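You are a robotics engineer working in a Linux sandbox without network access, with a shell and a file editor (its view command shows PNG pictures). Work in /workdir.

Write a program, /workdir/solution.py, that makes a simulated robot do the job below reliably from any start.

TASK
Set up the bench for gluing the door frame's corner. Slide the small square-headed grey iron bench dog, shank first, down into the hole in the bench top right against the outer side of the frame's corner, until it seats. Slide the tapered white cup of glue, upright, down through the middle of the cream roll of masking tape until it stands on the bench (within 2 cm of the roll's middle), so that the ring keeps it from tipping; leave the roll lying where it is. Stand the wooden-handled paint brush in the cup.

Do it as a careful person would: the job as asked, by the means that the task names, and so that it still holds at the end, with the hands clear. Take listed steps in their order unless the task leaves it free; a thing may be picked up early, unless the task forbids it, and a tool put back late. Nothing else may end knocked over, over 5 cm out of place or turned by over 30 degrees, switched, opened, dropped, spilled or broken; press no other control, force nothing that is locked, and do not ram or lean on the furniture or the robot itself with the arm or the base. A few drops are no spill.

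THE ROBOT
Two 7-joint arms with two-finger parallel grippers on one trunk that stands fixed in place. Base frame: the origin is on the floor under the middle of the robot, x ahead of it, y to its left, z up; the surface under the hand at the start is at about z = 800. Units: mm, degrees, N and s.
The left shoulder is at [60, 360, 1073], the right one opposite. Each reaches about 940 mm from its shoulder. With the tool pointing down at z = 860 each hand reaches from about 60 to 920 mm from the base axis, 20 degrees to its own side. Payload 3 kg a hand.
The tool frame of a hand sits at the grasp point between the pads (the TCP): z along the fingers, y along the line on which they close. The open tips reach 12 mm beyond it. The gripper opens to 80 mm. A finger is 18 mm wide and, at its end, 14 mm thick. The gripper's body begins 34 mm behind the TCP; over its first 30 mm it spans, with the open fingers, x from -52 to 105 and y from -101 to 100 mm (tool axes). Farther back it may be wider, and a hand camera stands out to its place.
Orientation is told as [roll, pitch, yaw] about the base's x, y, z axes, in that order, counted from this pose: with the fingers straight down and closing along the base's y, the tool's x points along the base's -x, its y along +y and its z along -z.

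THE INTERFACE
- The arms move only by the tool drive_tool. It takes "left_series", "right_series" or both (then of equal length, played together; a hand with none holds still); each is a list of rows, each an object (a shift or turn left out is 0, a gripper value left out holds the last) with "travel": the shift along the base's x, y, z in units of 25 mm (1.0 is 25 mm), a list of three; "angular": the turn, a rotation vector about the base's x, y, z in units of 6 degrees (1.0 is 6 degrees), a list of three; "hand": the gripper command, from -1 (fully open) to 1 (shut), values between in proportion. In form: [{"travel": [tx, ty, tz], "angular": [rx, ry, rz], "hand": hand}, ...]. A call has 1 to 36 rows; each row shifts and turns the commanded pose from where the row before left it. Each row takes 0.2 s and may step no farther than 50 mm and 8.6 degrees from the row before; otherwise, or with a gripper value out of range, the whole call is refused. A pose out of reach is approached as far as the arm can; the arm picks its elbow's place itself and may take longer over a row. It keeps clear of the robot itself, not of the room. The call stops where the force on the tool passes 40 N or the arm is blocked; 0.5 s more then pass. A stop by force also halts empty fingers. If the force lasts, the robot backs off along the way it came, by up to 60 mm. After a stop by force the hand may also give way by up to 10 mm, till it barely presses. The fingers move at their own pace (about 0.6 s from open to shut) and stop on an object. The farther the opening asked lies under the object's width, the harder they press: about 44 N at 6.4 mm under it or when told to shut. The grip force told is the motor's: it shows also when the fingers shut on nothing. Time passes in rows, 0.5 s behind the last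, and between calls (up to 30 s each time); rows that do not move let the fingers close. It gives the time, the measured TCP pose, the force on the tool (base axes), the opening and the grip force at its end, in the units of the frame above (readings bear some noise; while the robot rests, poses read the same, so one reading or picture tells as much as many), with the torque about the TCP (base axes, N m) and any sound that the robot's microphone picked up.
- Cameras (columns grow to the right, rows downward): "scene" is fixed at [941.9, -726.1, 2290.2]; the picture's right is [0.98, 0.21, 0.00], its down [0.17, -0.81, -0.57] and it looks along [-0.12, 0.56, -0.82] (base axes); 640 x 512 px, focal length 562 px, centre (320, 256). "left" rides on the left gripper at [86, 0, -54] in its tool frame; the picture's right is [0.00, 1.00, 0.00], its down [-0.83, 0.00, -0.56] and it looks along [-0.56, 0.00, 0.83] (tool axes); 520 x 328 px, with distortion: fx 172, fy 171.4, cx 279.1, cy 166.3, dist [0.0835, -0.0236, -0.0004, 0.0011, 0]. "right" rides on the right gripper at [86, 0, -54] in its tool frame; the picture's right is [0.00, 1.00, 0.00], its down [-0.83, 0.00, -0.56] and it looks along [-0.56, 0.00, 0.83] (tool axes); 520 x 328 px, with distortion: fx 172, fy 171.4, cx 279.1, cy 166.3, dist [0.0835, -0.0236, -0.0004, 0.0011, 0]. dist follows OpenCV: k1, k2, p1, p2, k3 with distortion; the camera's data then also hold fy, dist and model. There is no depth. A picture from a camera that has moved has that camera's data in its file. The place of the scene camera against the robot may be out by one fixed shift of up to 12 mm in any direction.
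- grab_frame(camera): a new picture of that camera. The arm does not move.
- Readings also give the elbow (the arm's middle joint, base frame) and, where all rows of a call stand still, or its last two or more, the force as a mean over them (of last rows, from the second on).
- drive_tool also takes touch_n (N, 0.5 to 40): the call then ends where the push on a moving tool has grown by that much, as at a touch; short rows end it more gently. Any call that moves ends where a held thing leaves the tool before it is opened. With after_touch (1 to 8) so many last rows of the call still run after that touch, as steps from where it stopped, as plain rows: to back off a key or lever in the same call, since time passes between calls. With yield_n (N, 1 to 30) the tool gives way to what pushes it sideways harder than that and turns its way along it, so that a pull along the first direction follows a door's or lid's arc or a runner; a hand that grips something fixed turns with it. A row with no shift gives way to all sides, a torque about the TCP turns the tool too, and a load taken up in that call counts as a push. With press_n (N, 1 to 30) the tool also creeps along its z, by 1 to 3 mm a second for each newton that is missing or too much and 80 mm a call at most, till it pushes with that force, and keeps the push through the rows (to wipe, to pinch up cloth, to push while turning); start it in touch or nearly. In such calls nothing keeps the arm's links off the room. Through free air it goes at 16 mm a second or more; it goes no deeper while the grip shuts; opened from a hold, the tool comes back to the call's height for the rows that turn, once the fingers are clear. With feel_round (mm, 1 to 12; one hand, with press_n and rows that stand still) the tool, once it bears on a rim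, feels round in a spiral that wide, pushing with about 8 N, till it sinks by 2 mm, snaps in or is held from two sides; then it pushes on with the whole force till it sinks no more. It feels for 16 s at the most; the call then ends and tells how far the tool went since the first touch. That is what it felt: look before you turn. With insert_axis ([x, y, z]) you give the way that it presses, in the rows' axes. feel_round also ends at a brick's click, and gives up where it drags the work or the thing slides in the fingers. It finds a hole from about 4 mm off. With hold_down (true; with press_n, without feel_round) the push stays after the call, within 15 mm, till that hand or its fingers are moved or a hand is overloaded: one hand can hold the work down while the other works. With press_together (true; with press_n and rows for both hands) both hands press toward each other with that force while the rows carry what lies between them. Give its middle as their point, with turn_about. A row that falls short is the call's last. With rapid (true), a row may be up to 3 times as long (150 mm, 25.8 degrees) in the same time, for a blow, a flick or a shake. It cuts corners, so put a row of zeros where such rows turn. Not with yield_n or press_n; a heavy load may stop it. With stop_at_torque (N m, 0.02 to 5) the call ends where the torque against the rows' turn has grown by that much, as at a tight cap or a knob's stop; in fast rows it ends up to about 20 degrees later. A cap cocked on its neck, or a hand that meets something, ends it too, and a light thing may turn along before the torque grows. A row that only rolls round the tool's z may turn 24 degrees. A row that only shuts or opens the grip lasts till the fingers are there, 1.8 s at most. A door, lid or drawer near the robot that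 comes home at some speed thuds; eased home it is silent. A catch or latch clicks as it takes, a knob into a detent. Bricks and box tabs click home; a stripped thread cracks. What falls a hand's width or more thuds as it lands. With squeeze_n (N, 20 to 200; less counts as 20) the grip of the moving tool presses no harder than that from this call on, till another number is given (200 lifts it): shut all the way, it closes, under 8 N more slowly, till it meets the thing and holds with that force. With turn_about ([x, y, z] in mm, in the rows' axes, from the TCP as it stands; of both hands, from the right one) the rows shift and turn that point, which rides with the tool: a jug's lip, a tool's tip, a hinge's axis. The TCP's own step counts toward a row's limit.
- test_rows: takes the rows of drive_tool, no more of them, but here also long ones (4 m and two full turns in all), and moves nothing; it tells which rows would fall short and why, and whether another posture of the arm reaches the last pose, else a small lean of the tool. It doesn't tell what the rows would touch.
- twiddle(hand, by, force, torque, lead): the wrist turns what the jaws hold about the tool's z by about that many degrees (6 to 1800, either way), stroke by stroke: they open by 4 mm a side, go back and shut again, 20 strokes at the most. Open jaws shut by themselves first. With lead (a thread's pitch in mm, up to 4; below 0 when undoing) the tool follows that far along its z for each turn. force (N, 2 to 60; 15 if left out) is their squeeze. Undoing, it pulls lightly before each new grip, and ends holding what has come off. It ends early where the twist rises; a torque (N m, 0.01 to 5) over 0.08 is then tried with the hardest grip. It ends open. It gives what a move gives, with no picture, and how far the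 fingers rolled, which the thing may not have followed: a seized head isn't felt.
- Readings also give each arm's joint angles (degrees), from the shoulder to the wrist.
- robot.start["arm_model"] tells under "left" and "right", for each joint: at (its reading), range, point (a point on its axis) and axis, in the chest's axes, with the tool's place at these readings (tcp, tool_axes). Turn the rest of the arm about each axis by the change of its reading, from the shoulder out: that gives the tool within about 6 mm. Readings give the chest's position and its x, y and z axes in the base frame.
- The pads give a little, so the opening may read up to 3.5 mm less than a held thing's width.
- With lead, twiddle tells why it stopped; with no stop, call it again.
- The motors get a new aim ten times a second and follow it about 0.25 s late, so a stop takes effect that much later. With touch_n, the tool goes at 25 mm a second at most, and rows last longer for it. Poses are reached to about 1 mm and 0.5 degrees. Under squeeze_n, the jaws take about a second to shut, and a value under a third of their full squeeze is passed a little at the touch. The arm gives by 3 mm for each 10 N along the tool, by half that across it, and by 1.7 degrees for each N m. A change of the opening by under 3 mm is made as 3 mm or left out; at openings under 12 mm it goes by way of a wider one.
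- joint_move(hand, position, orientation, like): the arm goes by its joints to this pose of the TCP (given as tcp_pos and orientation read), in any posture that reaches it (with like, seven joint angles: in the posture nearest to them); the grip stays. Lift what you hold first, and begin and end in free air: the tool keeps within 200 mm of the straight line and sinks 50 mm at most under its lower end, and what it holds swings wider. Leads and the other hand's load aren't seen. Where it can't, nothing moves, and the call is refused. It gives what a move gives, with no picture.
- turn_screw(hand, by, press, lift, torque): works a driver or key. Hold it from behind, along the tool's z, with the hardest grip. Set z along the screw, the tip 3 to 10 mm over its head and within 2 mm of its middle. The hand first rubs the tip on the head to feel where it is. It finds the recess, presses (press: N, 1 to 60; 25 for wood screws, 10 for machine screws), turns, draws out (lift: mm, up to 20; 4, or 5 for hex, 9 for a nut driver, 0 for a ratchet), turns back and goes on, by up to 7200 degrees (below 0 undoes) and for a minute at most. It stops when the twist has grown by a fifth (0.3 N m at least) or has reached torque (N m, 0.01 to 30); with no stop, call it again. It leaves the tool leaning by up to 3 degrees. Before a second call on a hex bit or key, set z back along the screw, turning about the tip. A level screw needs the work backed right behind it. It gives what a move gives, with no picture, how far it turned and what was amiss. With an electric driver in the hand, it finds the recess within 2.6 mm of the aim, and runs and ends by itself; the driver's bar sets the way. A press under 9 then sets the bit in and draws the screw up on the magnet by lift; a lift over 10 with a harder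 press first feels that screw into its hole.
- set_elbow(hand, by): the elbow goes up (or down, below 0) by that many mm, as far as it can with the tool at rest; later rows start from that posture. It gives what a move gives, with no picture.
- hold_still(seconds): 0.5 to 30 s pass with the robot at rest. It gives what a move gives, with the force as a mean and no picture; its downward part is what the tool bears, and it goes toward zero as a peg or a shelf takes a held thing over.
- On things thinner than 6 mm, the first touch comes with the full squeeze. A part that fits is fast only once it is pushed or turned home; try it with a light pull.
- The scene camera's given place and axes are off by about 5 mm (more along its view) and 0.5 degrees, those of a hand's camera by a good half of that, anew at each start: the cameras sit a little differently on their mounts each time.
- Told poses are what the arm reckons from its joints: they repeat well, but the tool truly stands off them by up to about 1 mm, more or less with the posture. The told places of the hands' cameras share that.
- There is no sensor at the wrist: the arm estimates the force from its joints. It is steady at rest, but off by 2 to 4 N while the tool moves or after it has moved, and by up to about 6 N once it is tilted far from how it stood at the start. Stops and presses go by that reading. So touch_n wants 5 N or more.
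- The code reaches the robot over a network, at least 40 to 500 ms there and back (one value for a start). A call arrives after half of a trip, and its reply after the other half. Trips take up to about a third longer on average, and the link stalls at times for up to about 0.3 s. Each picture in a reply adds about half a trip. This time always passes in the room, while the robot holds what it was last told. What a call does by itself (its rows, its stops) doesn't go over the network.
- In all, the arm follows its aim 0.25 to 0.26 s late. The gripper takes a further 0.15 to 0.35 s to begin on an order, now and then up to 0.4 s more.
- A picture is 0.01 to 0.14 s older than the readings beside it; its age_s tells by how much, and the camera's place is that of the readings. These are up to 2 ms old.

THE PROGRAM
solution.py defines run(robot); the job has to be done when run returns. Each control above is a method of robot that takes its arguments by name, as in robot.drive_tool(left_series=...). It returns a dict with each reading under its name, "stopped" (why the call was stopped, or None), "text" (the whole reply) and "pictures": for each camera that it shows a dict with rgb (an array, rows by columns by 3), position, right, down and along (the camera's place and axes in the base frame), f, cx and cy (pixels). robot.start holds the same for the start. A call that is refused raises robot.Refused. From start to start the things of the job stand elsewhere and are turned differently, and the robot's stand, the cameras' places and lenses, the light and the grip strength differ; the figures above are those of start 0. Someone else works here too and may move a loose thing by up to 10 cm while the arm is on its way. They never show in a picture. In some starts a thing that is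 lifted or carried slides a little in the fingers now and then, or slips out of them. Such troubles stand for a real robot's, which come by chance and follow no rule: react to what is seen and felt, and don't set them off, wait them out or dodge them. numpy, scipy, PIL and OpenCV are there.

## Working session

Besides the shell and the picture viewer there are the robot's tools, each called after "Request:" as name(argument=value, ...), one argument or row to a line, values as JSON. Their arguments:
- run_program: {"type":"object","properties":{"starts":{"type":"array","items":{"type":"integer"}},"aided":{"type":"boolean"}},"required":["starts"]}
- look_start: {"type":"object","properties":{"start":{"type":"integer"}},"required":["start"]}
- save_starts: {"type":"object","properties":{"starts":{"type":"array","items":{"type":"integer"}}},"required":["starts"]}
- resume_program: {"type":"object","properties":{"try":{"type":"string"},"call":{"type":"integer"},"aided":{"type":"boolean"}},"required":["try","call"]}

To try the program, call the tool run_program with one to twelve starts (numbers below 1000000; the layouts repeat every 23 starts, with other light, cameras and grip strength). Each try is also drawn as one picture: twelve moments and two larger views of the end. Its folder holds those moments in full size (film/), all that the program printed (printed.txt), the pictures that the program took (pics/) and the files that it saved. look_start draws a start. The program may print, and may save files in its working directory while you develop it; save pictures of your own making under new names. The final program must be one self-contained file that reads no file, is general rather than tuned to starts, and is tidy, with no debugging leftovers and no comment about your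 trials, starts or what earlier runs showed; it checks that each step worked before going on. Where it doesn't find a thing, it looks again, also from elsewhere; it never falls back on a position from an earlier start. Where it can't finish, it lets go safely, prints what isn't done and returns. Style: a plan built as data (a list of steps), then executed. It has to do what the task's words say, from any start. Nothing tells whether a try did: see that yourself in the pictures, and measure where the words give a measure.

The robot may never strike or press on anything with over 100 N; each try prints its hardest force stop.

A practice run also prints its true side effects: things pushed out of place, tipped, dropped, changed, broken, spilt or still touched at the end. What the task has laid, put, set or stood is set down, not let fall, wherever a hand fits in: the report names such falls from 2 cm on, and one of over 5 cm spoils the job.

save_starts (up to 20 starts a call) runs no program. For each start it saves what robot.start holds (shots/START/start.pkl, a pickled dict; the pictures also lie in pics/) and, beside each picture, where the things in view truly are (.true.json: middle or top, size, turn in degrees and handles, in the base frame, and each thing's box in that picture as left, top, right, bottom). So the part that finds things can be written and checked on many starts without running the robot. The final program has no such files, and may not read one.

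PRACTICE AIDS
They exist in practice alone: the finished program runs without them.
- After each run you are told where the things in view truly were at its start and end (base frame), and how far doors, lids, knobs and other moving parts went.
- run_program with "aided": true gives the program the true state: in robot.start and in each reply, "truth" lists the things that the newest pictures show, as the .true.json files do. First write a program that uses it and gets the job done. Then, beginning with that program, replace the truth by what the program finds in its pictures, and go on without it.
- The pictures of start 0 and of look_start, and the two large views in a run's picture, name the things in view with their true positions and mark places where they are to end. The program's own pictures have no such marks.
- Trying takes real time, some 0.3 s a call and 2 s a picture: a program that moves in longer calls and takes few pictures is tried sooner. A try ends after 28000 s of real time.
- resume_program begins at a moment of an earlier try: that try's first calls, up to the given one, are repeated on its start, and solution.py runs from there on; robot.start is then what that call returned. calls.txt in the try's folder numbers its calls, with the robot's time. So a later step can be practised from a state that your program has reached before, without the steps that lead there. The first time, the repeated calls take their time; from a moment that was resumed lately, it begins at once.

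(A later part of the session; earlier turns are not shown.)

```bash
cd /workdir/dev/parts; cat 15_things.py
```

```text
# ---------------------------------------------------------------- the things on the bench

def patch(x, y, z, length, width):
    """Some points on a level surface of a thing."""
    return np.array([(x + a * length / 2, y + b * width / 2, z) for a in (-1, 0, 1) for b in (-1, 0, 1)])


def colour_at(view, points):
    return np.median(view.colours(points), 0)


def lighter(view, points, than):
    return lightness(colour_at(view, points)) - lightness(colour_at(view, than))


def against_bench(view, points):
    """How much lighter the points are than most of the picture."""
    return lightness(colour_at(view, points)) - np.log(np.median(view.colour[:200:4, ::4]) + 5)


def is_frame(view, pose):
    brink, side = (pose(patch(FRAME_NEAR + x, 0, FRAME_TOP, 3, 140)) for x in (7, -6))
    return lighter(view, brink, side) > 0.15 and lighter(view, brink, pose(patch(60, 0, FRAME_TOP, 20, 140))) > -0.2


def is_iron(face, surround):
    def test(view, pose):
        colours = view.colours(pose(face))
        light = lightness(colours)
        return (light.std() < 0.09 and warmth(colours.mean(0)) < 0.42 and 55 < colours.mean() < 200
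                and light.mean() > np.percentile(lightness(view.colours(pose(surround.points))), 20) + 0.15)
    return test


def is_white_cup(view, pose):
    """White below the rim, and as white farther down wherever the outer wall hides the glue."""
    wall, glue, eye = pose(circle(36, 62).points), circle(20, 32).points, pose.inverse()(view.camera.p)
    hidden = glue[norm((glue + (eye - glue) * (75 - 32) / (eye[2] - 32))[:, :2]) > 42]
    return (warmth(colour_at(view, wall)) < 0.36 and against_bench(view, wall) > 0.12
            and (len(hidden) < 12 or lighter(view, pose(hidden), wall) > -0.3))


def is_dark_pot(view, pose):
    return against_bench(view, pose(circle(25, 60).points)) < -0.3


def is_cream_roll(view, pose):
    return lighter(view, pose(circle(49, 25).points), pose(circle(72, 25).points)) > 0.25


def is_wooden_handle(view, pose):
    handle = pose(np.r_[patch(-35, 0, 14, 40, 12), patch(35, 0, 14, 24, 16)])
    return (min(lighter(view, handle, pose(patch(-10, y, 11, 70, 6))) for y in (-27, 27)) > 0.05
            and lighter(view, handle, pose(patch(120, 0, 12, 24, 24))) > 0.4)


def round_block(radius, top):
    return Block((0, 0), (0, 0), radius, top)


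# The frame's corner has its origin in the dog hole, with x toward the frame.
FRAME_NEAR, FRAME_FAR, FRAME_END, FRAME_TOP = 16.0, 152.0, 88.0, 44.0
CORNER = Shape("frame", Block((FRAME_NEAR, -900), (700, FRAME_END), 0, FRAME_TOP),
               (polyline([(FRAME_NEAR, -200), (FRAME_NEAR, FRAME_END)], FRAME_TOP, 5),
                polyline([(FRAME_NEAR, FRAME_END), (FRAME_FAR, FRAME_END)], FRAME_TOP, 5), square(21.5, 0)),
               range(-8, 9, 2), is_frame)

SHANK, DOG_TOP = 40.0, 74.7
DOG_EDGES = box_edges(27.7, SHANK, DOG_TOP) + box_edges(19.2, 0, SHANK)
UPTURNED_TOPS = square(19.2, DOG_TOP), square(27.7, DOG_TOP - SHANK)


def dog_silhouette(eye):
    """Those of the dog's edges that it does not hide itself."""
    sight = eye - DOG_EDGES.points
    rays = DOG_EDGES.points + np.arange(2, 70, 3)[:, None, None] * sight / norm(sight)[:, None]
    half = np.where(rays[..., 2] > SHANK, 13.7, 9.45) * (np.abs(rays[..., 2] - DOG_TOP / 2) < 37.2)
    shown = (np.abs(rays[..., :2]).max(-1) >= half).all(0)
    return Outline(DOG_EDGES.points[shown], DOG_EDGES.along[shown])


def upturned_silhouette(eye):
    """From high up the level edges stand out; from the side it takes all of them."""
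    if eye[2] > 170:
        return UPTURNED_TOPS[0] + UPTURNED_TOPS[1]
    upright = dog_silhouette(DOG_TOP * Z - eye)
    return Outline(DOG_TOP * Z - upright.points, upright.along)


def against_frame(yaw, tilt):
    """The dog's pose, in the axes of the frame's corner, when it has toppled against the frame's side."""
    R = turn(yaw * Z) @ turn(tilt * Y)
    x, _, z = R @ DOG_EDGES.points.T
    return Pose(np.array([FRAME_NEAR - x[z - z.min() < FRAME_TOP + 1].max(), 0, -z.min()]), R)


DOG = Shape("bench dog", Block((-14, -14), (14, 14), 0, 75), (square(27.7, DOG_TOP),),
            range(-45, 45, 6), is_iron(patch(0, 0, 75, 16, 16), square(38, 75)), step=1.5)
LYING_DOG = Shape("bench dog", Block((-17.5, -14), (57.5, 14), 0, 28),
                  (rectangle(-17.5, 17.2, 27.7, 27.5), rectangle(17.5, 57.5, 19.2, 23.3)),
                  range(0, 360, 8), is_iron(patch(0, 0, 28, 20, 16), rectangle(-24, 64, 40, 28)))
UPTURNED_DOG = replace(DOG, outlines=UPTURNED_TOPS, silhouette=upturned_silhouette,
                       has_its_colours=is_iron(patch(0, 0, 75, 10, 10), square(27, 75)))
LEANING_DOG = replace(DOG, silhouette=dog_silhouette)

CUP_FLOOR = 7.0
CUP_BASE, CUP_RIM, CUP_HEIGHT = 30.3, 38.9, 76.2


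def cup_silhouette(eye):
    def radius(z):
        return CUP_BASE + (CUP_RIM - CUP_BASE) * z / CUP_HEIGHT

    half = np.degrees(np.arccos(min(radius(eye[2]) / norm(eye[:2]), 1)))
    ends = bearing(eye) - half, bearing(eye) + half
    outline = circle(CUP_RIM, CUP_HEIGHT, *(ends if eye[2] < CUP_HEIGHT else ()))
    if half > 40:
        outline += circle(CUP_BASE, 0, *ends)
        for end in ends:
            outline += polyline([radius(z) * heading(end)[:2] for z in (0, 70)], (0, 70), 6)
    return outline


CUP = Shape("cup", round_block(39, 75), (circle(CUP_RIM, CUP_HEIGHT),), has_its_colours=is_white_cup,
            silhouette=cup_silhouette, tolerance=1.6)
ROLL = Shape("tape roll", round_block(57, 26), (circle(56.7, 26), circle(38.4, 26)), has_its_colours=is_cream_roll,
             tolerance=1.5)
POT = Shape("water pot", round_block(40, 95), (circle(34.5, 95),), has_its_colours=is_dark_pot, tolerance=2.0)

# The brush has its origin under the handle's waist, with x toward the bristles.
BRUSH_SIDE = np.array([(-76.3, 0), (-72, 9.8), (-65, 13.3), (-58, 14.5), (-48, 15.5), (-39, 15.5), (-28, 14.4), (-13, 12),
                       (-1, 10.4), (8, 10.1), (17, 12.1), (27, 16.9), (39, 21.5), (54, 24.2), (92, 23.7)])
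BRUSH_EDGE = np.r_[BRUSH_SIDE[::-1], BRUSH_SIDE[1:] * (1, -1)]
BRUSH_TOP = polyline(BRUSH_EDGE, np.interp(BRUSH_EDGE[:, 0], (39, 54), (9.8, 11.7)), 4)
BRUSH_HANDLE = polyline(BRUSH_EDGE[1:-1], 8.5, 4)
FERRULE_ENDS = polyline([(54, -19), (54, 19)], 17.5, 3) + polyline([(91.3, -19), (91.3, 19)], 17.5, 3)
BRUSH_TIP = np.array([146.0, 0.0, 8.5])
BRUSH_LEAN = 21.0
BRUSH = Shape("brush", Block((-76, -25), (146, 25), 0, 17), (polyline(BRUSH_EDGE, 11, 4),), range(0, 360, 4),
              is_wooden_handle, lambda eye: BRUSH_TOP.rounded(5.5, eye) + FERRULE_ENDS, step=3.0, tolerance=1.3)


def propped_up(tilt):
    """The brush's pose, from lying flat, when one of its ends is raised and the other stays on the bench."""
    low_end = (BRUSH_TIP[0] if tilt > 0 else BRUSH_SIDE[0, 0]) * X
    return Pose(low_end - turn(tilt * Y) @ low_end, turn(tilt * Y))


SEATED_DOG = replace(DOG, block=replace(DOG.block, top=75 - SHANK), outlines=(square(27.7, DOG_TOP - SHANK),))
CUP_IN_ROLL = replace(CUP, silhouette=None)
ROLL_ROUND_CUP = replace(ROLL, outlines=ROLL.outlines[:1])
STANDING_BRUSH = Shape("brush", round_block(75, 230), silhouette=lambda eye: BRUSH_HANDLE.rounded(7, eye), tolerance=1.5)

SHAPES = {"tape roll": (ROLL,), "cup": (CUP,), "water pot": (POT,), "brush": (BRUSH,),
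          "bench dog": (DOG, LYING_DOG, UPTURNED_DOG)}


@dataclass(eq=False)
class Grip:
    """A way to hold a thing: the tool in the thing's frame, the jaws' opening before they shut and after."""
    tool: Pose
    opening: float
    width: float
    cost: float = 0.0


def grip_from_above(x, z, yaw, lean, width, cost=0.0, play=26):
    return Grip(Pose(np.array([x, 0.0, z]), pointing(yaw, lean)), min(width + play, 80), width, cost)


def pinch_of_wall(side, lean):
    at = np.array([0, 35.5 * side, 60 + (lean / 20) ** 2])
    return Grip(Pose(at, turn(-8 * side * X) @ pointing(0, lean)), 30, 4, abs(lean) / 60)


# The grips by which a thing can be put where it belongs, or tipped over on the way there.
GRIPS = {
    DOG: [grip_from_above(0, 66, 0, lean, 28, abs(lean - 12) / 60) for lean in (12, 0)],
    LYING_DOG: [grip_from_above(0, 17, 180, 45, 28), grip_from_above(0, 17, 0, -15, 28, 0.3)],
    UPTURNED_DOG: [grip_from_above(-3, 52, 0, -45, 19), grip_from_above(-3, 52, 180, 75, 19, 0.3)],
    LEANING_DOG: [grip_from_above(0, z, 0, lean, 28) for z in (60, 67) for lean in (0, -15, -30, -45)],
    CUP: [pinch_of_wall(side, lean) for side in (1, -1) for lean in (0, 20, -20, -35)],
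    BRUSH: [grip_from_above(0, 15, 180, 15, 23), grip_from_above(0, 14.5, 180, 5, 23, 0.1),
            grip_from_above(0, 14.5, 0, -10, 23, 0.3)],
}
# Further grips, good only for shifting a thing to a freer spot.
SHIFTING_GRIPS = {
    LYING_DOG: [grip_from_above(x, z, yaw, 0, width, x / 100 + 2 / play, play) for yaw in (0, 180)
                for x, z, width in ((5, 22, 28), (30, 19, 19)) for play in (26, 10)]
    + [grip_from_above(20, 18, yaw, lean, 75, 0.8) for yaw in (90, -90) for lean in (0, 20)],
    UPTURNED_DOG: [grip_from_above(0, 66, 0, 0, 19)],
    BRUSH: [grip_from_above(x, 14.5, yaw, 0, width, 0.3) for x, width in ((-38, 30), (75, 50)) for yaw in (0, 180)],
}
# The turns about the vertical after which a thing looks the same.
SYMMETRY = {DOG: range(0, 360, 90), UPTURNED_DOG: range(0, 360, 90), CUP: range(0, 360, 30)}
```

```bash
cd /workdir/dev/parts; cat 20_arm.py 25_plan.py
```

```text
# ---------------------------------------------------------------- arms

def hand_points(opening):
    """Points on the outside of the fingers, the gripper, its camera and the wrist, in tool axes."""
    def box(xs, ys, zs):
        return [(x, side * y, z) for x in xs for y in ys for z in zs for side in (-1, 1)]
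    jaw = opening / 2
    return np.array(box((-9, 9), (jaw, jaw + 14), (12, -5)) + box((-9, 9), (jaw + 26,), (-28,))
                    + box((-22, 22), (12, 42, 72, 102), (-34,)) + box((-52, 78, 108), (15,), (-50, -85))
                    + box((-45, 45), (15, 45), (-110, -180, -260)))


def raised(pose, level):
    """The tool pose, raised as far as it takes to have all of the hand above a level."""
    return pose.shifted(max(level - pose(hand_points(80))[:, 2].min(), 0) * Z)


class Joints:
    """An arm's kinematics, for choosing postures that are well inside the joints' ranges."""

    EASY = np.array([0.0, 0.0, 0.0, 120.0, 0.0, 60.0, -45.0])
    PULL = np.array([0.5, 0.15, 0.5, 0.05, 0.15, 0.05, 0.03])

    def __init__(self, start, side):
        model = start["arm_model"][side]
        chest = Pose(np.array(start["chest position"]), np.array(start["chest axes"]).T)
        self.zero = np.array(model["at"])
        self.low, self.high = np.array(model["range"]).T
        self.points = chest(model["point"])
        self.axes = np.array(model["axis"]) @ chest.R.T
        self.axes /= norm(self.axes)[:, None]
        self.tool = chest @ Pose(np.array(model["tcp"]), np.array(model["tool_axes"]).T)
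        self.postures = {}

    def forward(self, angles):
        link = Pose(np.zeros(3), np.eye(3))
        points, axes = [], []
        for R, point, axis in zip(turn(self.axes * (angles - self.zero)[:, None]), self.points, self.axes):
            points.append(link(point))
            axes.append(link.R @ axis)
            link = link @ Pose(point - R @ point, R)
        return link @ self.tool, np.array(points), np.array(axes)

    def solve(self, goal, angles):
        """Joint angles near the given ones that put the tool at the goal, or None."""
        low, high = self.low + 6, self.high - 6
        for round_ in range(40):
            tool, points, axes = self.forward(angles)
            error = np.r_[(goal.p - tool.p) / 300, np.radians(turn_between(tool.R, goal.R))]
            if round_ >= 12 and norm(error) < 0.003:
                return angles if points[3, 2] > BENCH + 240 else None
            jacobian = np.r_[np.cross(axes, tool.p - points).T / 300, axes.T]
            freedom = np.clip(np.minimum(angles - low, high - angles) / 15, 0.02, 1)
            inverse = (jacobian * freedom).T @ np.linalg.inv((jacobian * freedom) @ jacobian.T + 1e-3 * np.eye(6))
            step = inverse @ error
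            if round_ < 12:
                step += (np.eye(7) - inverse @ jacobian) @ (self.PULL * np.radians(self.EASY - angles))
            angles = np.clip(angles + np.degrees(step) * min(1, 0.5 / np.abs(step).max()), low, high)
        return None

    def strain(self, angles):
        """0 for an easy posture; more near a joint's end, with the arm stretched or the wrist straight."""
        if angles is None:
            return np.inf
        room = np.r_[np.minimum(angles - self.low, self.high - angles), angles[3] - 30, angles[5] + 10]
        return np.sum(np.maximum(1 - room / 25, 0) ** 2) + ((angles[0] - angles[2]) / 200) ** 2

    def strain_along(self, poses, angles):
        worst = 0.0
        for pose in poses:
            before, angles = angles, self.solve(pose, angles)
            if angles is None or np.abs(angles - before).max() > 70:
                return np.inf
            worst = max(worst, self.strain(angles))
        return worst

    def posture(self, goal):
        """The easiest joint angles for a tool pose, or None."""
        key = tuple(np.r_[goal.p, 100 * goal.R.ravel()].round())
        if key not in self.postures:
            found = [self.solve(goal, np.r_[self.EASY[:6], roll]) for roll in (-45.0, -160.0, 70.0)]
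            self.postures[key] = min(found, key=self.strain)
        return self.postures[key]


class Arm:
    """One arm with its gripper and camera. Both arms share the dict of the newest readings."""

    def __init__(self, robot, side, readings):
        self.robot, self.side, self.readings = robot, side, readings
        self.joints = Joints(robot.start, side)
        self.mount_error = np.zeros(6)
        picture = robot.start["pictures"][side]
        self.mount = self.pose.inverse() @ View(picture, self.mount_error, self.pose, self.opening).camera

    def read(self, name):
        return np.array(self.readings[f"{self.side}_{name}"], float)

    @property
    def pose(self):
        return Pose(self.read("tcp_pos"),
                    Rotation.from_euler("xyz", self.read("orientation"), degrees=True).as_matrix() @ TOOL_DOWN)

    @property
    def opening(self):
        return float(self.read("grip_width"))

    def drive(self, rows, **options):
        """Play rows; tell why they were stopped, if they were."""
        for first in range(0, len(rows), 36):
            self.readings.update(self.robot.drive_tool(**{f"{self.side}_series": rows[first:first + 36]}, **options))
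            if self.readings["stopped"]:
                break
        return self.readings["stopped"]

    def rows(self, poses, speed, spin):
        rows, last = [], self.pose
        for pose in poses:
            shift, rotation = pose.p - last.p, turn_between(last.R, pose.R)
            count = int(np.ceil(max(norm(shift) / speed, norm(rotation) / spin, 0.01) / 0.2))
            rows += [{"travel": (shift / count / 25).tolist(), "angular": (rotation / count / 6).tolist()}] * count
            last = pose
        return rows

    def move(self, *poses, speed=150, spin=40, opening=None):
        """Go through the poses on straight lines, in free air."""
        rows = self.rows(poses, speed, spin)
        if opening is not None:
            rows[0] = dict(rows[0], hand=1 - opening / 40)
        stopped = self.drive(rows)
        if stopped:
            raise Setback(f"the {self.side} hand was {stopped}")
        if norm(self.pose.p - poses[-1].p) > 6 or norm(turn_between(self.pose.R, poses[-1].R)) > 4:
            raise Setback(f"the {self.side} hand fell short of its goal")

    def feel(self, pose, speed=20, force=6):
        """Go toward the pose until something is touched; tell whether it was."""
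        return bool(self.drive(self.rows([pose], speed, 10), touch_n=force))

    def grip(self, opening):
        self.drive([{"hand": 1 - opening / 40}])

    def rise(self, level):
        if raised(self.pose, level).p[2] > self.pose.p[2] + 3:
            self.move(raised(self.pose, level))

    def within_easy_reach(self, pose):
        outward = (pose.p - self.joints.points[1]) * (1, 1, 0)
        return pose.shifted(-outward * max(1 - 650 / norm(outward), 0))

    def travel(self, goal, angles, level):
        """Take the empty hand to the goal, into the posture given, by a way that is all above the level."""
        self.rise(level)
        if np.abs(angles - self.read("joint angles")).max() < 35:
            self.move(raised(goal, level), goal)
            return
        start, end = (self.within_easy_reach(raised(pose, level + 90)) for pose in (self.pose, goal))
        self.move(start)
        orientation = Rotation.from_matrix(end.R @ TOOL_DOWN).as_euler("xyz", degrees=True)
        self.readings.update(self.robot.joint_move(hand=self.side, position=end.p.tolist(),
                                                   orientation=orientation.tolist(), like=angles.tolist()))
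        self.move(raised(goal, level), goal)

    def viewpoint(self, target, yaw, lean, distance):
        """The tool pose from which the camera has the target in its open view."""
        camera = Pose(np.zeros(3), pointing(yaw, lean)) @ self.mount
        return Pose(target - camera(distance * np.array([0, -0.14, 0.99])), pointing(yaw, lean))

    def look(self):
        self.readings.update(self.robot.hold_still(seconds=0.5))
        picture = self.robot.grab_frame(camera=self.side)["pictures"][self.side]
        return View(picture, self.mount_error, self.pose, self.opening)

    def sees_all_at_rest(self):
        tones = np.array([lightness(cv2.blur(self.look().colour, (5, 5)) + 15) for _ in range(3)])
        tones -= np.median(tones, (1, 2), keepdims=True)
        return np.sum(np.ptp(tones, axis=0) > 0.2) < 200

# ---------------------------------------------------------------- room on the bench, and ways across it

@dataclass(eq=False)
class Target:
    """Where a thing is to go: its foot (in its own frame) onto a point, after it is tipped about its y axis."""
    point: np.ndarray
    foot: np.ndarray = (0, 0, 0)
    tip: float = 0.0
    square_with: float = None
    approach: np.ndarray = (0, 0, 0)
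    cost: float = 0.0

    def swings(self, yaw):
        """The turns about the vertical that may be made on the way."""
        if self.square_with is None:
            return range(-240, 241, 30) if self.tip else range(-120, 121, 30)
        return wrap(4 * (self.square_with - yaw)) / 4 + np.arange(-180, 181, 90)


@dataclass(eq=False)
class Transfer:
    """One way to take a thing from where it is to a target."""
    thing: Sighting
    grip: Grip
    target: Target
    swing: float
    arm: Arm = None
    angles: np.ndarray = None

    @property
    def pick(self):
        return self.thing.pose @ self.grip.tool

    def turned(self, share):
        """The thing's orientation after a share of the way."""
        return turn(share * self.swing * Z) @ self.thing.pose.R @ turn(share * self.target.tip * Y)

    @property
    def goal(self):
        return Pose(self.target.point - self.turned(1) @ self.target.foot, self.turned(1))

    @property
    def place(self):
        return self.goal @ self.grip.tool


@dataclass
class Holding:
    """The transfer under way, and the route by which the thing was carried."""
    transfer: Transfer
    trail: list


class Bench:
    """What has been seen on the bench, by name, and how often each grip has missed since the last one held."""

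    CLEARANCE = 28.0

    def __init__(self):
        self.things = {}
        self.misses = Counter()

    def note(self, sighting):
        self.things[sighting.shape.name] = sighting
        return sighting

    def around(self, points, but=None):
        """For each thing: how far the points are from it sideways, and the height of its top."""
        return [(thing.shape.block.sideways(thing.pose.inverse()(points)), BENCH + thing.shape.block.top)
                for name, thing in self.things.items() if name != but]

    def gap(self, points, but=None):
        return min((np.maximum(side, points[..., 2] - top).min() for side, top in self.around(points, but)),
                   default=np.inf)

    def crowding(self, points, but):
        """The cost of having these points so near other things."""
        gap = self.gap(points, but)
        return np.inf if gap < -3 else max(1 - gap / 25, 0) ** 2

    def is_near(self, name, other):
        return {name, other} <= set(self.things) and norm((self.things[name].pose.p - self.things[other].pose.p)) < 70

    def safe_level(self):
        """A height that is well above everything."""
        return BENCH + 25 + max([POT.block.top] + [thing.shape.block.top for thing in self.things.values()])

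    def route(self, transfer):
        """The tool's poses from over the pick to over the place: round other things, else over them."""
        grip, name = transfer.grip, transfer.thing.shape.name
        load = grip.tool.inverse()(transfer.thing.shape.block.points())
        points = np.r_[load, hand_points(grip.width)]
        start, end = transfer.pick.p * (1, 1, 0), (transfer.place.p + transfer.target.approach) * (1, 1, 0)
        shares = np.linspace(0, 1, 15)
        orientations = np.array([transfer.turned(min(share / 0.72, 1)) @ grip.tool.R for share in shares])
        aside = heading(bearing(end - start) + 90) * np.sin(np.pi * shares)[:, None]
        routes = []
        for bow in (0, 40, -40, 80, -80, 140, -140):
            track = start + shares[:, None] * (end - start) + bow * aside
            cloud = track[:, None] + points @ orientations.transpose(0, 2, 1)
            floor, nearness = np.full(cloud.shape[:2], BENCH), 0
            for side, top in self.around(cloud, name):
                floor = np.maximum(floor, top * (side < min(12, side[0, :len(load)].min() - 2)))
                nearness += np.maximum(60 - side[:, :len(load)].min(1), 0).mean()
            heights = (floor - cloud[..., 2]).max(1) + self.CLEARANCE
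            heights = np.maximum(heights, np.r_[heights[1:], 0])
            heights = np.minimum(np.maximum.accumulate(heights), np.maximum.accumulate(heights[::-1])[::-1])
            cost = norm(np.diff(track, axis=0)).sum() + 4 * heights.mean() + 3 * nearness
            routes.append((cost, [Pose(p + z * Z, R) for p, z, R in zip(track, heights, orientations)]))
        return min(routes, key=lambda route: route[0])[1]

    def transfers(self, thing, grips, targets):
        """The transfers for which the hand has room at both ends, with their costs, the cheapest first."""
        options = []
        for yaw in SYMMETRY.get(thing.shape, [0]):
            alike = replace(thing, pose=slid(thing.pose, (0, 0, yaw)))
            for grip in grips:
                hand = hand_points(grip.opening)
                at_pick = (grip.cost + 0.4 * max(self.misses[grip] - 1, 0)
                           + self.crowding((alike.pose @ grip.tool)(hand), thing.shape.name))
                for target in targets if at_pick < np.inf else ():
                    for swing in target.swings(alike.yaw):
                        transfer = Transfer(alike, grip, target, swing)
                        at_place = target.cost + self.crowding(transfer.place(hand), thing.shape.name)
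                        options.append((at_pick + at_place + abs(swing) / 500, transfer))
        return sorted((option for option in options if option[0] < np.inf), key=lambda option: option[0])

    def best_transfer(self, thing, grips, targets, arms, limit):
        """The transfer with most room and least strain for one of the arms; None if all cost more than the limit."""
        best, lowest = None, limit
        for cost, transfer in self.transfers(thing, grips, targets):
            for rank, arm in enumerate(arms):
                joints, total = arm.joints, cost + 0.3 * rank
                if total > lowest - 0.1 or total + joints.strain(joints.posture(transfer.place)) > lowest:
                    continue
                angles = joints.posture(transfer.pick)
                total += joints.strain(angles)
                if total < lowest:
                    total += joints.strain_along(self.route(transfer) + [transfer.place], angles)
                if total < lowest:
                    best, lowest = replace(transfer, arm=arm, angles=angles), total
        return best

    def free_spots(self, thing, foot, tip, least):
        """Targets in the open middle of the bench, at least so far from the thing."""
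        hole = self.things["frame"].pose.p
        spots = [np.array([x, hole[1] + y, BENCH]) for x in (440, 490) for y in range(-270, 420, 45)]
        targets = [Target(spot, foot, tip, cost=norm(spot - thing.pose.p) / 600
                          + max(1 - self.gap(spot[None], thing.shape.name) / 150, 0) * 3)
                   for spot in spots if norm(spot - thing.pose.p) >= least]
        return sorted(targets, key=lambda target: target.cost)[:4]
```

```bash
cd /workdir/dev/parts; cat 30_task.py
```

```text
# ---------------------------------------------------------------- the job

PARKED = {"left": Pose(np.array([380.0, 680.0, 1150.0]), pointing(45)),
          "right": Pose(np.array([380.0, -600.0, 1150.0]), pointing(-40))}
# Where to look over the bench from: the arm, the tool's x and y, and its lean. The first five make up the survey.
LOOKOUTS = [("left", 720, 330, 0), ("left", 500, 420, 15), ("left", 500, 100, 15), ("right", 520, -60, 15),
            ("right", 520, -330, 15), ("right", 400, -150, 25), ("right", 400, -450, 25), ("left", 400, 250, 25),
            ("left", 420, 540, 25), ("left", 740, 100, 0), ("left", 700, 540, 0)]


def best_attested(found):
    """The sightings, those first that are well supported and borne out by others."""
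    def evidence(one):
        return sum(other.support ** 3 for other in found if other.shape is one.shape and other.apart(one) < 15)
    return sorted(found, key=lambda one: (-evidence(one), -one.support))


class Job:
    def __init__(self, robot):
        readings = dict(robot.start)
        self.left, self.right = (Arm(robot, side, readings) for side in ("left", "right"))
        self.bench = Bench()
        self.holding = None

    # ------------------------------------------------------------ looking

    def go(self, arm, poses):
        """Take the empty hand to the first of the poses that it reaches with ease; the other one makes room."""
        options = []
        for pose in poses:
            angles = arm.joints.posture(pose)
            options.append((arm.joints.strain(angles), pose, angles))
            if options[-1][0] < 0.2:
                break
        _, pose, angles = min(options, key=lambda option: option[0])
        if angles is None:
            raise OutOfReach(f"the {arm.side} hand cannot reach there")
        self.park(self.left if arm is self.right else self.right)
        arm.travel(pose, angles, self.bench.safe_level())

    def park(self, arm):
        if not self.is_parked(arm):
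            arm.travel(PARKED[arm.side], arm.joints.posture(PARKED[arm.side]), self.bench.safe_level())

    def is_parked(self, arm):
        return norm(arm.pose.p - PARKED[arm.side].p) < 10

    def look_at(self, arm, point, distance, yaw=0, leans=(0, 15, 30, -15, 45, -30, -45)):
        poses = (arm.viewpoint(point, yaw + extra, lean, distance) for extra in (0, -15, 15) for lean in leans)
        self.go(arm, (raised(pose, self.bench.safe_level()) for pose in poses))
        return arm.look()

    def look_out(self, side, x, y, lean):
        arm = getattr(self, side)
        self.go(arm, [raised(Pose(np.array([x, y, BENCH + 280]), pointing(0, lean)), self.bench.safe_level())])
        return arm.look()

    def plausible(self, view, name):
        """What may be the named thing in the view: not what would stand where another thing does."""
        return [one for one in sightings(view, SHAPES[name]) if self.bench.gap(one.middle[None] * (1, 1, 0), name) > 5]

    def keep_track(self, view, but):
        """Follow the other things that the view shows have been moved; tell whether there are any."""
        moved = False
        for name in ("cup", "tape roll"):
            known = self.bench.things.get(name)
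            if known and name != but and refine([view], known.shape, known.pose).support < 0.35:
                for one in self.plausible(view, name)[:1]:
                    if one.support > 0.75 and 15 < one.apart(known) < 130:
                        moved = self.bench.note(one)
        return bool(moved)

    def arms_for(self, thing):
        """Both arms, the one better placed for the thing first."""
        if thing.middle[1] < (250 if thing.shape.name == "bench dog" else -250):
            return self.right, self.left
        return self.left, self.right

    def confirm(self, guess):
        """Look closely from one side and the other until two pictures agree on the thing, or give None."""
        name, earlier = guess.shape.name, []
        for shift in (-55, 55, -80, 80):
            try:
                view = self.look_at(self.arms_for(guess)[0], guess.middle + shift * Y, 260 if name == "brush" else 210)
            except OutOfReach:
                continue
            found = [one for one in sightings(view, SHAPES[name]) if one.apart(guess) < 220]
            agreed = [refine([view, other_view], one.shape, one.pose)
                      for one in found for other_view, other in earlier
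                      if other.shape is one.shape and one.apart(other) < 5
                      and norm(view.camera.p - other_view.camera.p) > 70]
            best = max(agreed, key=lambda one: one.support, default=None)
            if best and best.support > 0.6:
                self.bench.note(best)
                self.keep_track(view, name)
                return best
            earlier += [(view, one) for one in found]
            promising = max((one for _, one in earlier), key=lambda one: one.support, default=None)
            if promising and promising.support > 0.72:
                guess = promising
            elif shift > 0:
                break
        return None

    def find(self, name):
        """Find a thing where it was last seen, else anywhere on the bench."""
        last = self.bench.things.get(name)
        if last and (found := self.confirm(last)):
            return found
        near = last.middle[:2] if last else np.array([600, 0])
        lookouts = sorted(LOOKOUTS, key=lambda lookout: norm(near - lookout[1:3]))
        guesses, tried = [], []
        for lookout in lookouts:
            guesses += self.plausible(self.look_out(*lookout), name)
            for guess in best_attested(guesses):
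                worth_it = guess.support > 0.8 or (lookout is lookouts[-1] and len(tried) < 5)
                if worth_it and all(guess.apart(other) > 40 for other in tried):
                    tried.append(guess)
                    if found := self.confirm(guess):
                        return found
        raise DeadEnd(f"the {name} is nowhere to be seen")

    def find_dog(self):
        """Find the dog. If it is not where it was, or seems to overhang the frame, it may have toppled against it."""
        corner, last = self.bench.things["frame"].pose, self.bench.things.get("bench dog")
        if last:
            dog = self.confirm(last)
            if dog and CORNER.block.sideways((corner.inverse() @ dog.pose)(dog.shape.block.points())).min() > -3:
                return dog
            y = min(corner.inverse()((dog or last).middle)[1], FRAME_END)
            views = [self.look_at(self.right, corner([0, y + shift, 35]), 210) for shift in (-55, 55)]
            rests = [against_frame(yaw, tilt) for yaw in range(-36, 37, 12) for tilt in range(15, 70, 6)]
            poses = [corner @ rest.shifted(along * Y) for rest in rests for along in np.arange(y - 100, y + 100, 4)]
            leaning = best_tilted(views, LEANING_DOG, poses)
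            if leaning.support > 0.45:
                return self.bench.note(leaning)
        return self.find("bench dog")

    def find_brush(self):
        """Find the brush. If it does not lie flat where it was, one of its ends may have come to rest on something."""
        last = self.bench.things["brush"]
        if brush := self.confirm(last):
            return brush
        with suppress(OutOfReach):
            views = [self.look_at(self.arms_for(last)[0], last.middle + shift * Y, 280) for shift in (-55, 55)]
            poses = [pose @ propped_up(tilt).shifted((along, across, 0)) for view in views
                     for pose in candidates(view, BRUSH, 2) for tilt in range(-24, 25, 6)
                     for along in range(-16, 17, 4) for across in range(-12, 13, 4)]
            if poses and (brush := best_tilted(views, BRUSH, poses)).support > 0.6:
                return self.bench.note(brush)
        return self.find("brush")

    def calibrate(self, arm, corner, views):
        """Measure the frame's corner and how the arm's camera sits on its mount, from several sides at once."""
        def place(values):
            for view in views:
                view.mount_error = values[3:]
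            return slid(corner.pose, values)

        views = views + [self.look_at(arm, corner.pose.p + 20 * Y, 210, yaw, (-10, 0, -25)) for yaw in (-45, 0, 45)]
        values, support = fit(views, CORNER, place, np.array([10, 10, 1, 3, 3, 4, 0.3, 0.3, 0.3]), (10, 6, 3, 2))
        if support < 0.6:
            raise Setback(f"the {arm.side} camera's pictures of the frame's corner do not agree")
        arm.mount_error = values[3:]
        return Sighting(CORNER, place(values), support)

    # ------------------------------------------------------------ handling

    def pick_up(self, transfer):
        """Grip the thing after a look from just above it; if it could be caught at a wrong place, after another."""
        arm, grip, shape = transfer.arm, transfer.grip, transfer.thing.shape
        self.bench.misses[grip] += 1
        self.park(self.left if arm is self.right else self.right)
        hover = transfer.pick.at_height(max(transfer.pick.p[2], BENCH + shape.block.top, BENCH + 45) + 40)
        arm.travel(hover, transfer.angles, self.bench.safe_level())
        arm.grip(grip.opening)
        view = arm.look()
        seen = refine([view], shape, transfer.thing.pose, (8, 5, 3))
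        if seen.support < 0.4 or seen.apart(transfer.thing) > 6:
            raise Setback(f"the {shape.name} has moved")
        if self.keep_track(view, shape.name):
            raise Setback(f"something near the {shape.name} has moved")
        transfer.thing = seen
        arm.move(transfer.pick.at_height(hover.p[2]))
        arm.feel(transfer.pick, speed=25)
        if arm.pose.p[2] > transfer.pick.p[2] + 4:
            raise Setback(f"the hand met something on its way down to the {shape.name}")
        if shape in (CUP, BRUSH):
            seen = refine([arm.look()], shape, transfer.thing.pose, (12, 8, 5, 3))
            if seen.support < 0.25 or seen.apart(transfer.thing) > 6:
                raise Setback(f"the {shape.name} is not between the fingers")
        transfer.grip = replace(grip, tool=transfer.thing.pose.inverse() @ arm.pose)
        arm.grip(0)
        self.holding = Holding(transfer, [])
        self.check_hold()
        self.bench.misses.clear()

    def has_hold(self):
        transfer = self.holding.transfer
        return abs(transfer.arm.opening - transfer.grip.width) < min(4, 0.6 * transfer.grip.width)

    def check_hold(self):
        if not self.has_hold():
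            raise Setback(f"the {self.holding.transfer.thing.shape.name} is not in the fingers")

    def carry(self, transfer):
        self.holding.trail = self.bench.route(transfer)
        transfer.arm.move(*self.holding.trail, speed=110, spin=35)
        self.check_hold()

    def regard_load(self, transfer, view):
        """Allow for how the thing has slid and swivelled in the fingers."""
        def place(values):
            return view.tool @ Pose(values[:3], turn(swivel * Y + values[3:])) @ transfer.grip.tool.inverse()

        fits = []
        for swivel in (0, -4, 4, -8, 8, -13, 13):
            values, support = fit([view], transfer.thing.shape, place, np.array([3, 1, 2, 1, 3, 1]), (12, 6, 3))
            fits.append((support - abs(swivel + values[4]) / 200, place(values)))
        support, pose = max(fits, key=lambda one: one[0])
        if support > 0.4:
            transfer.grip = replace(transfer.grip, tool=pose.inverse() @ view.tool)

    def lower(self, transfer, slack):
        """Take the held thing straight down until it rests, which has to be within slack of its target's height."""
        arm, place = transfer.arm, transfer.place
        arm.move(place.at_height(arm.pose.p[2]), speed=60)
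        if not arm.feel(place.shifted(7 * Z)):
            arm.feel(place.shifted(-slack * Z), speed=6)
        self.check_hold()
        if arm.pose.p[2] > place.p[2] + slack:
            raise Setback(f"the {transfer.thing.shape.name} met something on its way down")

    def let_go(self, opening, rests_as):
        """Open the fingers, and note where the thing now rests."""
        self.holding.transfer.arm.grip(opening)
        self.holding = None
        self.bench.note(rests_as)

    def shift(self, transfer, shape):
        """Put a thing down on a free spot, where it will rest in the shape given."""
        self.pick_up(transfer)
        self.carry(transfer)
        self.lower(transfer, 8)
        rest = on_bench(*transfer.target.point[:2], transfer.thing.yaw + transfer.swing)
        self.let_go(transfer.grip.opening, Sighting(shape, rest))
        transfer.arm.rise(self.bench.safe_level())

    def make_way(self, thing, targets):
        """A transfer of the thing to one of the targets; failing one, shift it to a freer spot and give None."""
        arms = self.arms_for(thing)
        transfer = self.bench.best_transfer(thing, GRIPS[thing.shape], targets, arms, 2.0)
        if transfer is None:
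            grips = GRIPS[thing.shape] + SHIFTING_GRIPS.get(thing.shape, [])
            spots = self.bench.free_spots(thing, (0, 0, 0), -thing.tilt, 50)
            interim = self.bench.best_transfer(thing, grips, spots, arms, 5.0)
            if interim is None:
                raise DeadEnd(f"no hand can get at the {thing.shape.name}")
            self.shift(interim, thing.shape)
        return transfer

    def recover(self):
        """After a setback: put back what is still held, and take the hands up."""
        if self.holding:
            transfer, trail = self.holding.transfer, self.holding.trail
            arm, thing = transfer.arm, transfer.thing
            arm.drive([{}] * 4)
            if self.has_hold() and trail:
                reached = int(np.argmin([norm((pose.p - arm.pose.p)[:2]) for pose in trail]))
                arm.drive(arm.rows([arm.pose.at_height(trail[reached].p[2])] + trail[reached::-1], 110, 35))
                if self.has_hold():
                    arm.feel(transfer.pick.shifted(-5 * Z), speed=12)
            below = thing.pose.shifted((arm.pose.p - transfer.pick.p) * (1, 1, 0))
            self.let_go(transfer.grip.opening, replace(thing, pose=below))
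        for arm in (self.left, self.right):
            arm.rise(self.bench.safe_level())

    # ------------------------------------------------------------ the steps and their checks

    def measure_corner(self):
        for lookout in LOOKOUTS[3:7]:
            view = self.look_out(*lookout)
            for corner in sightings(view, [CORNER], 0.65)[:1]:
                corner = self.calibrate(self.right, corner, [view])
                self.calibrate(self.left, corner, [])
                self.bench.note(corner)
                return

    def corner_is_known(self):
        return "frame" in self.bench.things

    def survey(self):
        views = [self.look_out(*lookout) for lookout in LOOKOUTS[:5]]
        if blue := blue_thing(views[-1]):
            self.bench.note(blue)
        for name in SHAPES:
            for one in best_attested([one for view in views for one in self.plausible(view, name)])[:1]:
                self.bench.note(one)
        for name in ("tape roll", "cup", "brush"):
            if name not in self.bench.things:
                self.find(name)

    def things_are_known(self):
        return {"tape roll", "cup", "brush"} <= set(self.bench.things)

    def seat_dog(self):
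        dog = self.find_dog()
        if dog.shape is not DOG:
            self.right_dog(dog)
            return
        corner = self.bench.things["frame"]
        hole = Target(corner.pose.p - SHANK * Z, square_with=corner.yaw, approach=corner.pose.R @ (-18 * X))
        transfer = self.make_way(dog, [hole])
        if transfer is None:
            return
        self.pick_up(transfer)
        self.carry(transfer)
        arm, seat = transfer.arm, transfer.place
        over_hole = seat.shifted((SHANK + 7) * Z)
        arm.move(over_hole.shifted(hole.approach), over_hole, speed=50)
        arm.move(over_hole)
        if not arm.feel(seat.shifted((SHANK - 6) * Z), speed=8):
            arm.feel(seat.shifted(2 * Z))
        if arm.pose.p[2] > seat.p[2] + 6:
            arm.drive([{}] * 5, press_n=10, feel_round=6, insert_axis=[0, 0, -1])
        if arm.pose.p[2] < seat.p[2] + SHANK - 8:
            arm.feel(arm.pose.at_height(seat.p[2] - 6), speed=8, force=10)
        self.check_hold()
        if arm.pose.p[2] > seat.p[2] + 6:
            raise Setback("the bench dog did not go down into the hole")
        self.let_go(transfer.grip.opening, Sighting(SEATED_DOG, corner.pose))
        arm.rise(self.bench.safe_level())

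    def right_dog(self, dog):
        """Tip a fallen dog onto its foot on a free spot; from standing on its head, onto its side first."""
        foot, tip, rests_as = {LEANING_DOG: ((0, 0, 0), -dog.tilt, DOG), LYING_DOG: ((57.5, 0, 14), 90, DOG),
                               UPTURNED_DOG: ((14, 0, 17.5), 90, LYING_DOG)}[dog.shape]
        if transfer := self.make_way(dog, self.bench.free_spots(dog, foot, tip, 0)):
            self.shift(transfer, rests_as)

    def dog_is_seated(self):
        if not self.bench.is_near("bench dog", "frame"):
            return False
        corner = self.bench.things["frame"]
        views = [self.look_at(self.right, corner.pose.p + 35 * Z, 170, yaw, (0, -15)) for yaw in (-30, 30)]
        dog = refine(views, SEATED_DOG, corner.pose)
        if dog.support < 0.6 or norm(dog.pose.p - corner.pose.p) > 3:
            return False
        self.bench.note(dog)
        return True

    def stand_cup(self):
        roll = self.find("tape roll")
        transfer = self.make_way(self.find("cup"), [Target(roll.pose.p)])
        if transfer is None:
            return
        self.pick_up(transfer)
        self.carry(transfer)
        arm = transfer.arm
        for _ in range(5):
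            view = arm.look()
            found = [refine([view], ROLL, roll.pose)]
            if found[0].support < 0.4:
                found = [one for one in sightings(view, [ROLL], 0.4) if one.apart(roll) < 140]
            if not found:
                raise Setback("the tape roll is no longer below the cup")
            moved, roll = found[0].apart(roll), self.bench.note(found[0])
            transfer.target = Target(roll.pose.p)
            if moved < 4:
                break
            arm.move(transfer.place.at_height(arm.pose.p[2]), speed=80)
        self.regard_load(transfer, view)
        self.lower(transfer, 8)
        self.let_go(24, Sighting(CUP, roll.pose))
        arm.rise(self.bench.safe_level())

    def cup_stands(self):
        """Whether the cup stands on the bench in the middle of the roll."""
        if not self.bench.is_near("cup", "tape roll"):
            return False
        last = self.bench.things["tape roll"]
        views = [self.look_at(self.left, last.middle + shift * Y, 240) for shift in (-55, 55)]
        cup = refine(views, CUP_IN_ROLL, last.pose, (12, 8, 5, 3))
        roll = refine(views, ROLL_ROUND_CUP, cup.pose, (8, 5, 3))
        if cup.support < 0.55 or roll.support < 0.35 or cup.apart(roll) > 12:
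            return False
        self.bench.note(cup)
        self.bench.note(roll)
        return True

    def stand_brush(self):
        brush = self.find_brush()
        cup = self.bench.things["cup"]
        transfer = self.make_way(brush, [Target(cup.pose.p + CUP_FLOOR * Z, BRUSH_TIP, tip=90 - brush.tilt)])
        if transfer is None:
            return
        self.pick_up(transfer)
        self.carry(transfer)
        arm = transfer.arm
        self.regard_load(transfer, arm.look())
        back = -heading(bearing(arm.pose.R @ Z))
        transfer.target = replace(transfer.target, point=transfer.target.point - 5 * back)
        self.lower(transfer, 14)
        if arm.pose.p[2] < transfer.place.p[2] - CUP_FLOOR + 2:
            raise Setback("the brush went down beside the cup")
        tip = (arm.pose @ transfer.grip.tool.inverse())(BRUSH_TIP)
        arm.move(Pose(tip + 1.5 * Z, turn(8 * np.cross(Z, back))) @ arm.pose.shifted(-tip), speed=30, spin=12)
        self.let_go(52, Sighting(STANDING_BRUSH, cup.pose))
        self.lay_against_rim(arm, back)

    def lay_against_rim(self, arm, back):
        """The brush's handle leans on the open hand. Back off slowly, anew as long as that leaves it rocking."""
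        start = arm.pose
        arm.move(start.shifted(30 * back), speed=10)
        for _ in range(4):
            if arm.sees_all_at_rest():
                break
            arm.move(start.shifted(-8 * back), speed=25)
            arm.move(start.shifted(30 * back), speed=10)
        arm.move(start.shifted(55 * back + 15 * Z), start.shifted(85 * back + 60 * Z), speed=80)
        arm.rise(self.bench.safe_level())

    def brush_stands(self):
        """Whether the brush stands on the cup's floor: leaning on the rim in whichever direction, or upright."""
        def place(values):
            R = turn((yaw + values[0]) * Z) @ turn(values[1] * X + (lean + values[2]) * Y) @ turn(90 * Y)
            return Pose(cup.pose.p + (values[3], values[4], CUP_FLOOR) - R @ BRUSH_TIP, R)

        if not self.bench.is_near("brush", "cup"):
            return False
        cup = self.bench.things["cup"]
        self.bench.note(Sighting(STANDING_BRUSH, cup.pose))
        for distance in (300, 380):
            views = [self.look_at(self.left, cup.pose.p + 90 * Z + shift * Y, distance) for shift in (-90, 90)]
            for lean, yaw in product((BRUSH_LEAN, 0), range(0, 360, 10)):
                if fit(views, STANDING_BRUSH, place, np.array([10, 3, 3, 4, 4]), (10, 5, 3, 2))[1] > 0.45:
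                    return True
        self.bench.note(Sighting(BRUSH, cup.pose))
        return False

    def clear_hands(self):
        for arm in (self.left, self.right):
            self.park(arm)

    def hands_are_clear(self):
        return self.is_parked(self.left) and self.is_parked(self.right)


@dataclass
class Step:
    """A part of the job: how to have a go at it, how to see that it is done, and how often to try.

    rests_on is an earlier step that a failed try may have undone.
    """
    text: str
    act: Callable
    is_done: Callable
    tries: int = 3
    rests_on: "Step" = None


PLAN = [
    Step("find the dog hole at the frame's corner", Job.measure_corner, Job.corner_is_known),
    Step("look over the bench", Job.survey, Job.things_are_known),
    Step("seat the bench dog in the hole", Job.seat_dog, Job.dog_is_seated, tries=30),
    CUP_STEP := Step("stand the cup in the tape roll", Job.stand_cup, Job.cup_stands, tries=8),
    Step("stand the brush in the cup", Job.stand_brush, Job.brush_stands, tries=25, rests_on=CUP_STEP),
    Step("take the hands clear", Job.clear_hands, Job.hands_are_clear),
]


def carry_out(job, step, troubles):
    """Try a step until it is seen to be done; tell whether it is."""
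    for _ in range(step.tries):
        dead_end = False
        try:
            step.act(job)
        except troubles as trouble:
            print(f"{step.text}: {trouble}")
            dead_end = isinstance(trouble, DeadEnd)
            with suppress(*troubles):
                job.recover()
        with suppress(*troubles):
            if step.is_done(job):
                return True
            if step.rests_on and not step.rests_on.is_done(job) and not carry_out(job, step.rests_on, troubles):
                return False
        if dead_end:
            break
    return False


def run(robot):
    job, troubles = Job(robot), (Setback, robot.Refused)
    for number, step in enumerate(PLAN):
        if not carry_out(job, step, troubles):
            with suppress(*troubles):
                job.clear_hands()
            print("Not done: " + "; ".join(step.text for step in PLAN[number:-1] or PLAN[-1:]) + ".")
            return
    print("Done: the dog is seated, the cup stands in the roll and the brush in the cup.")
```

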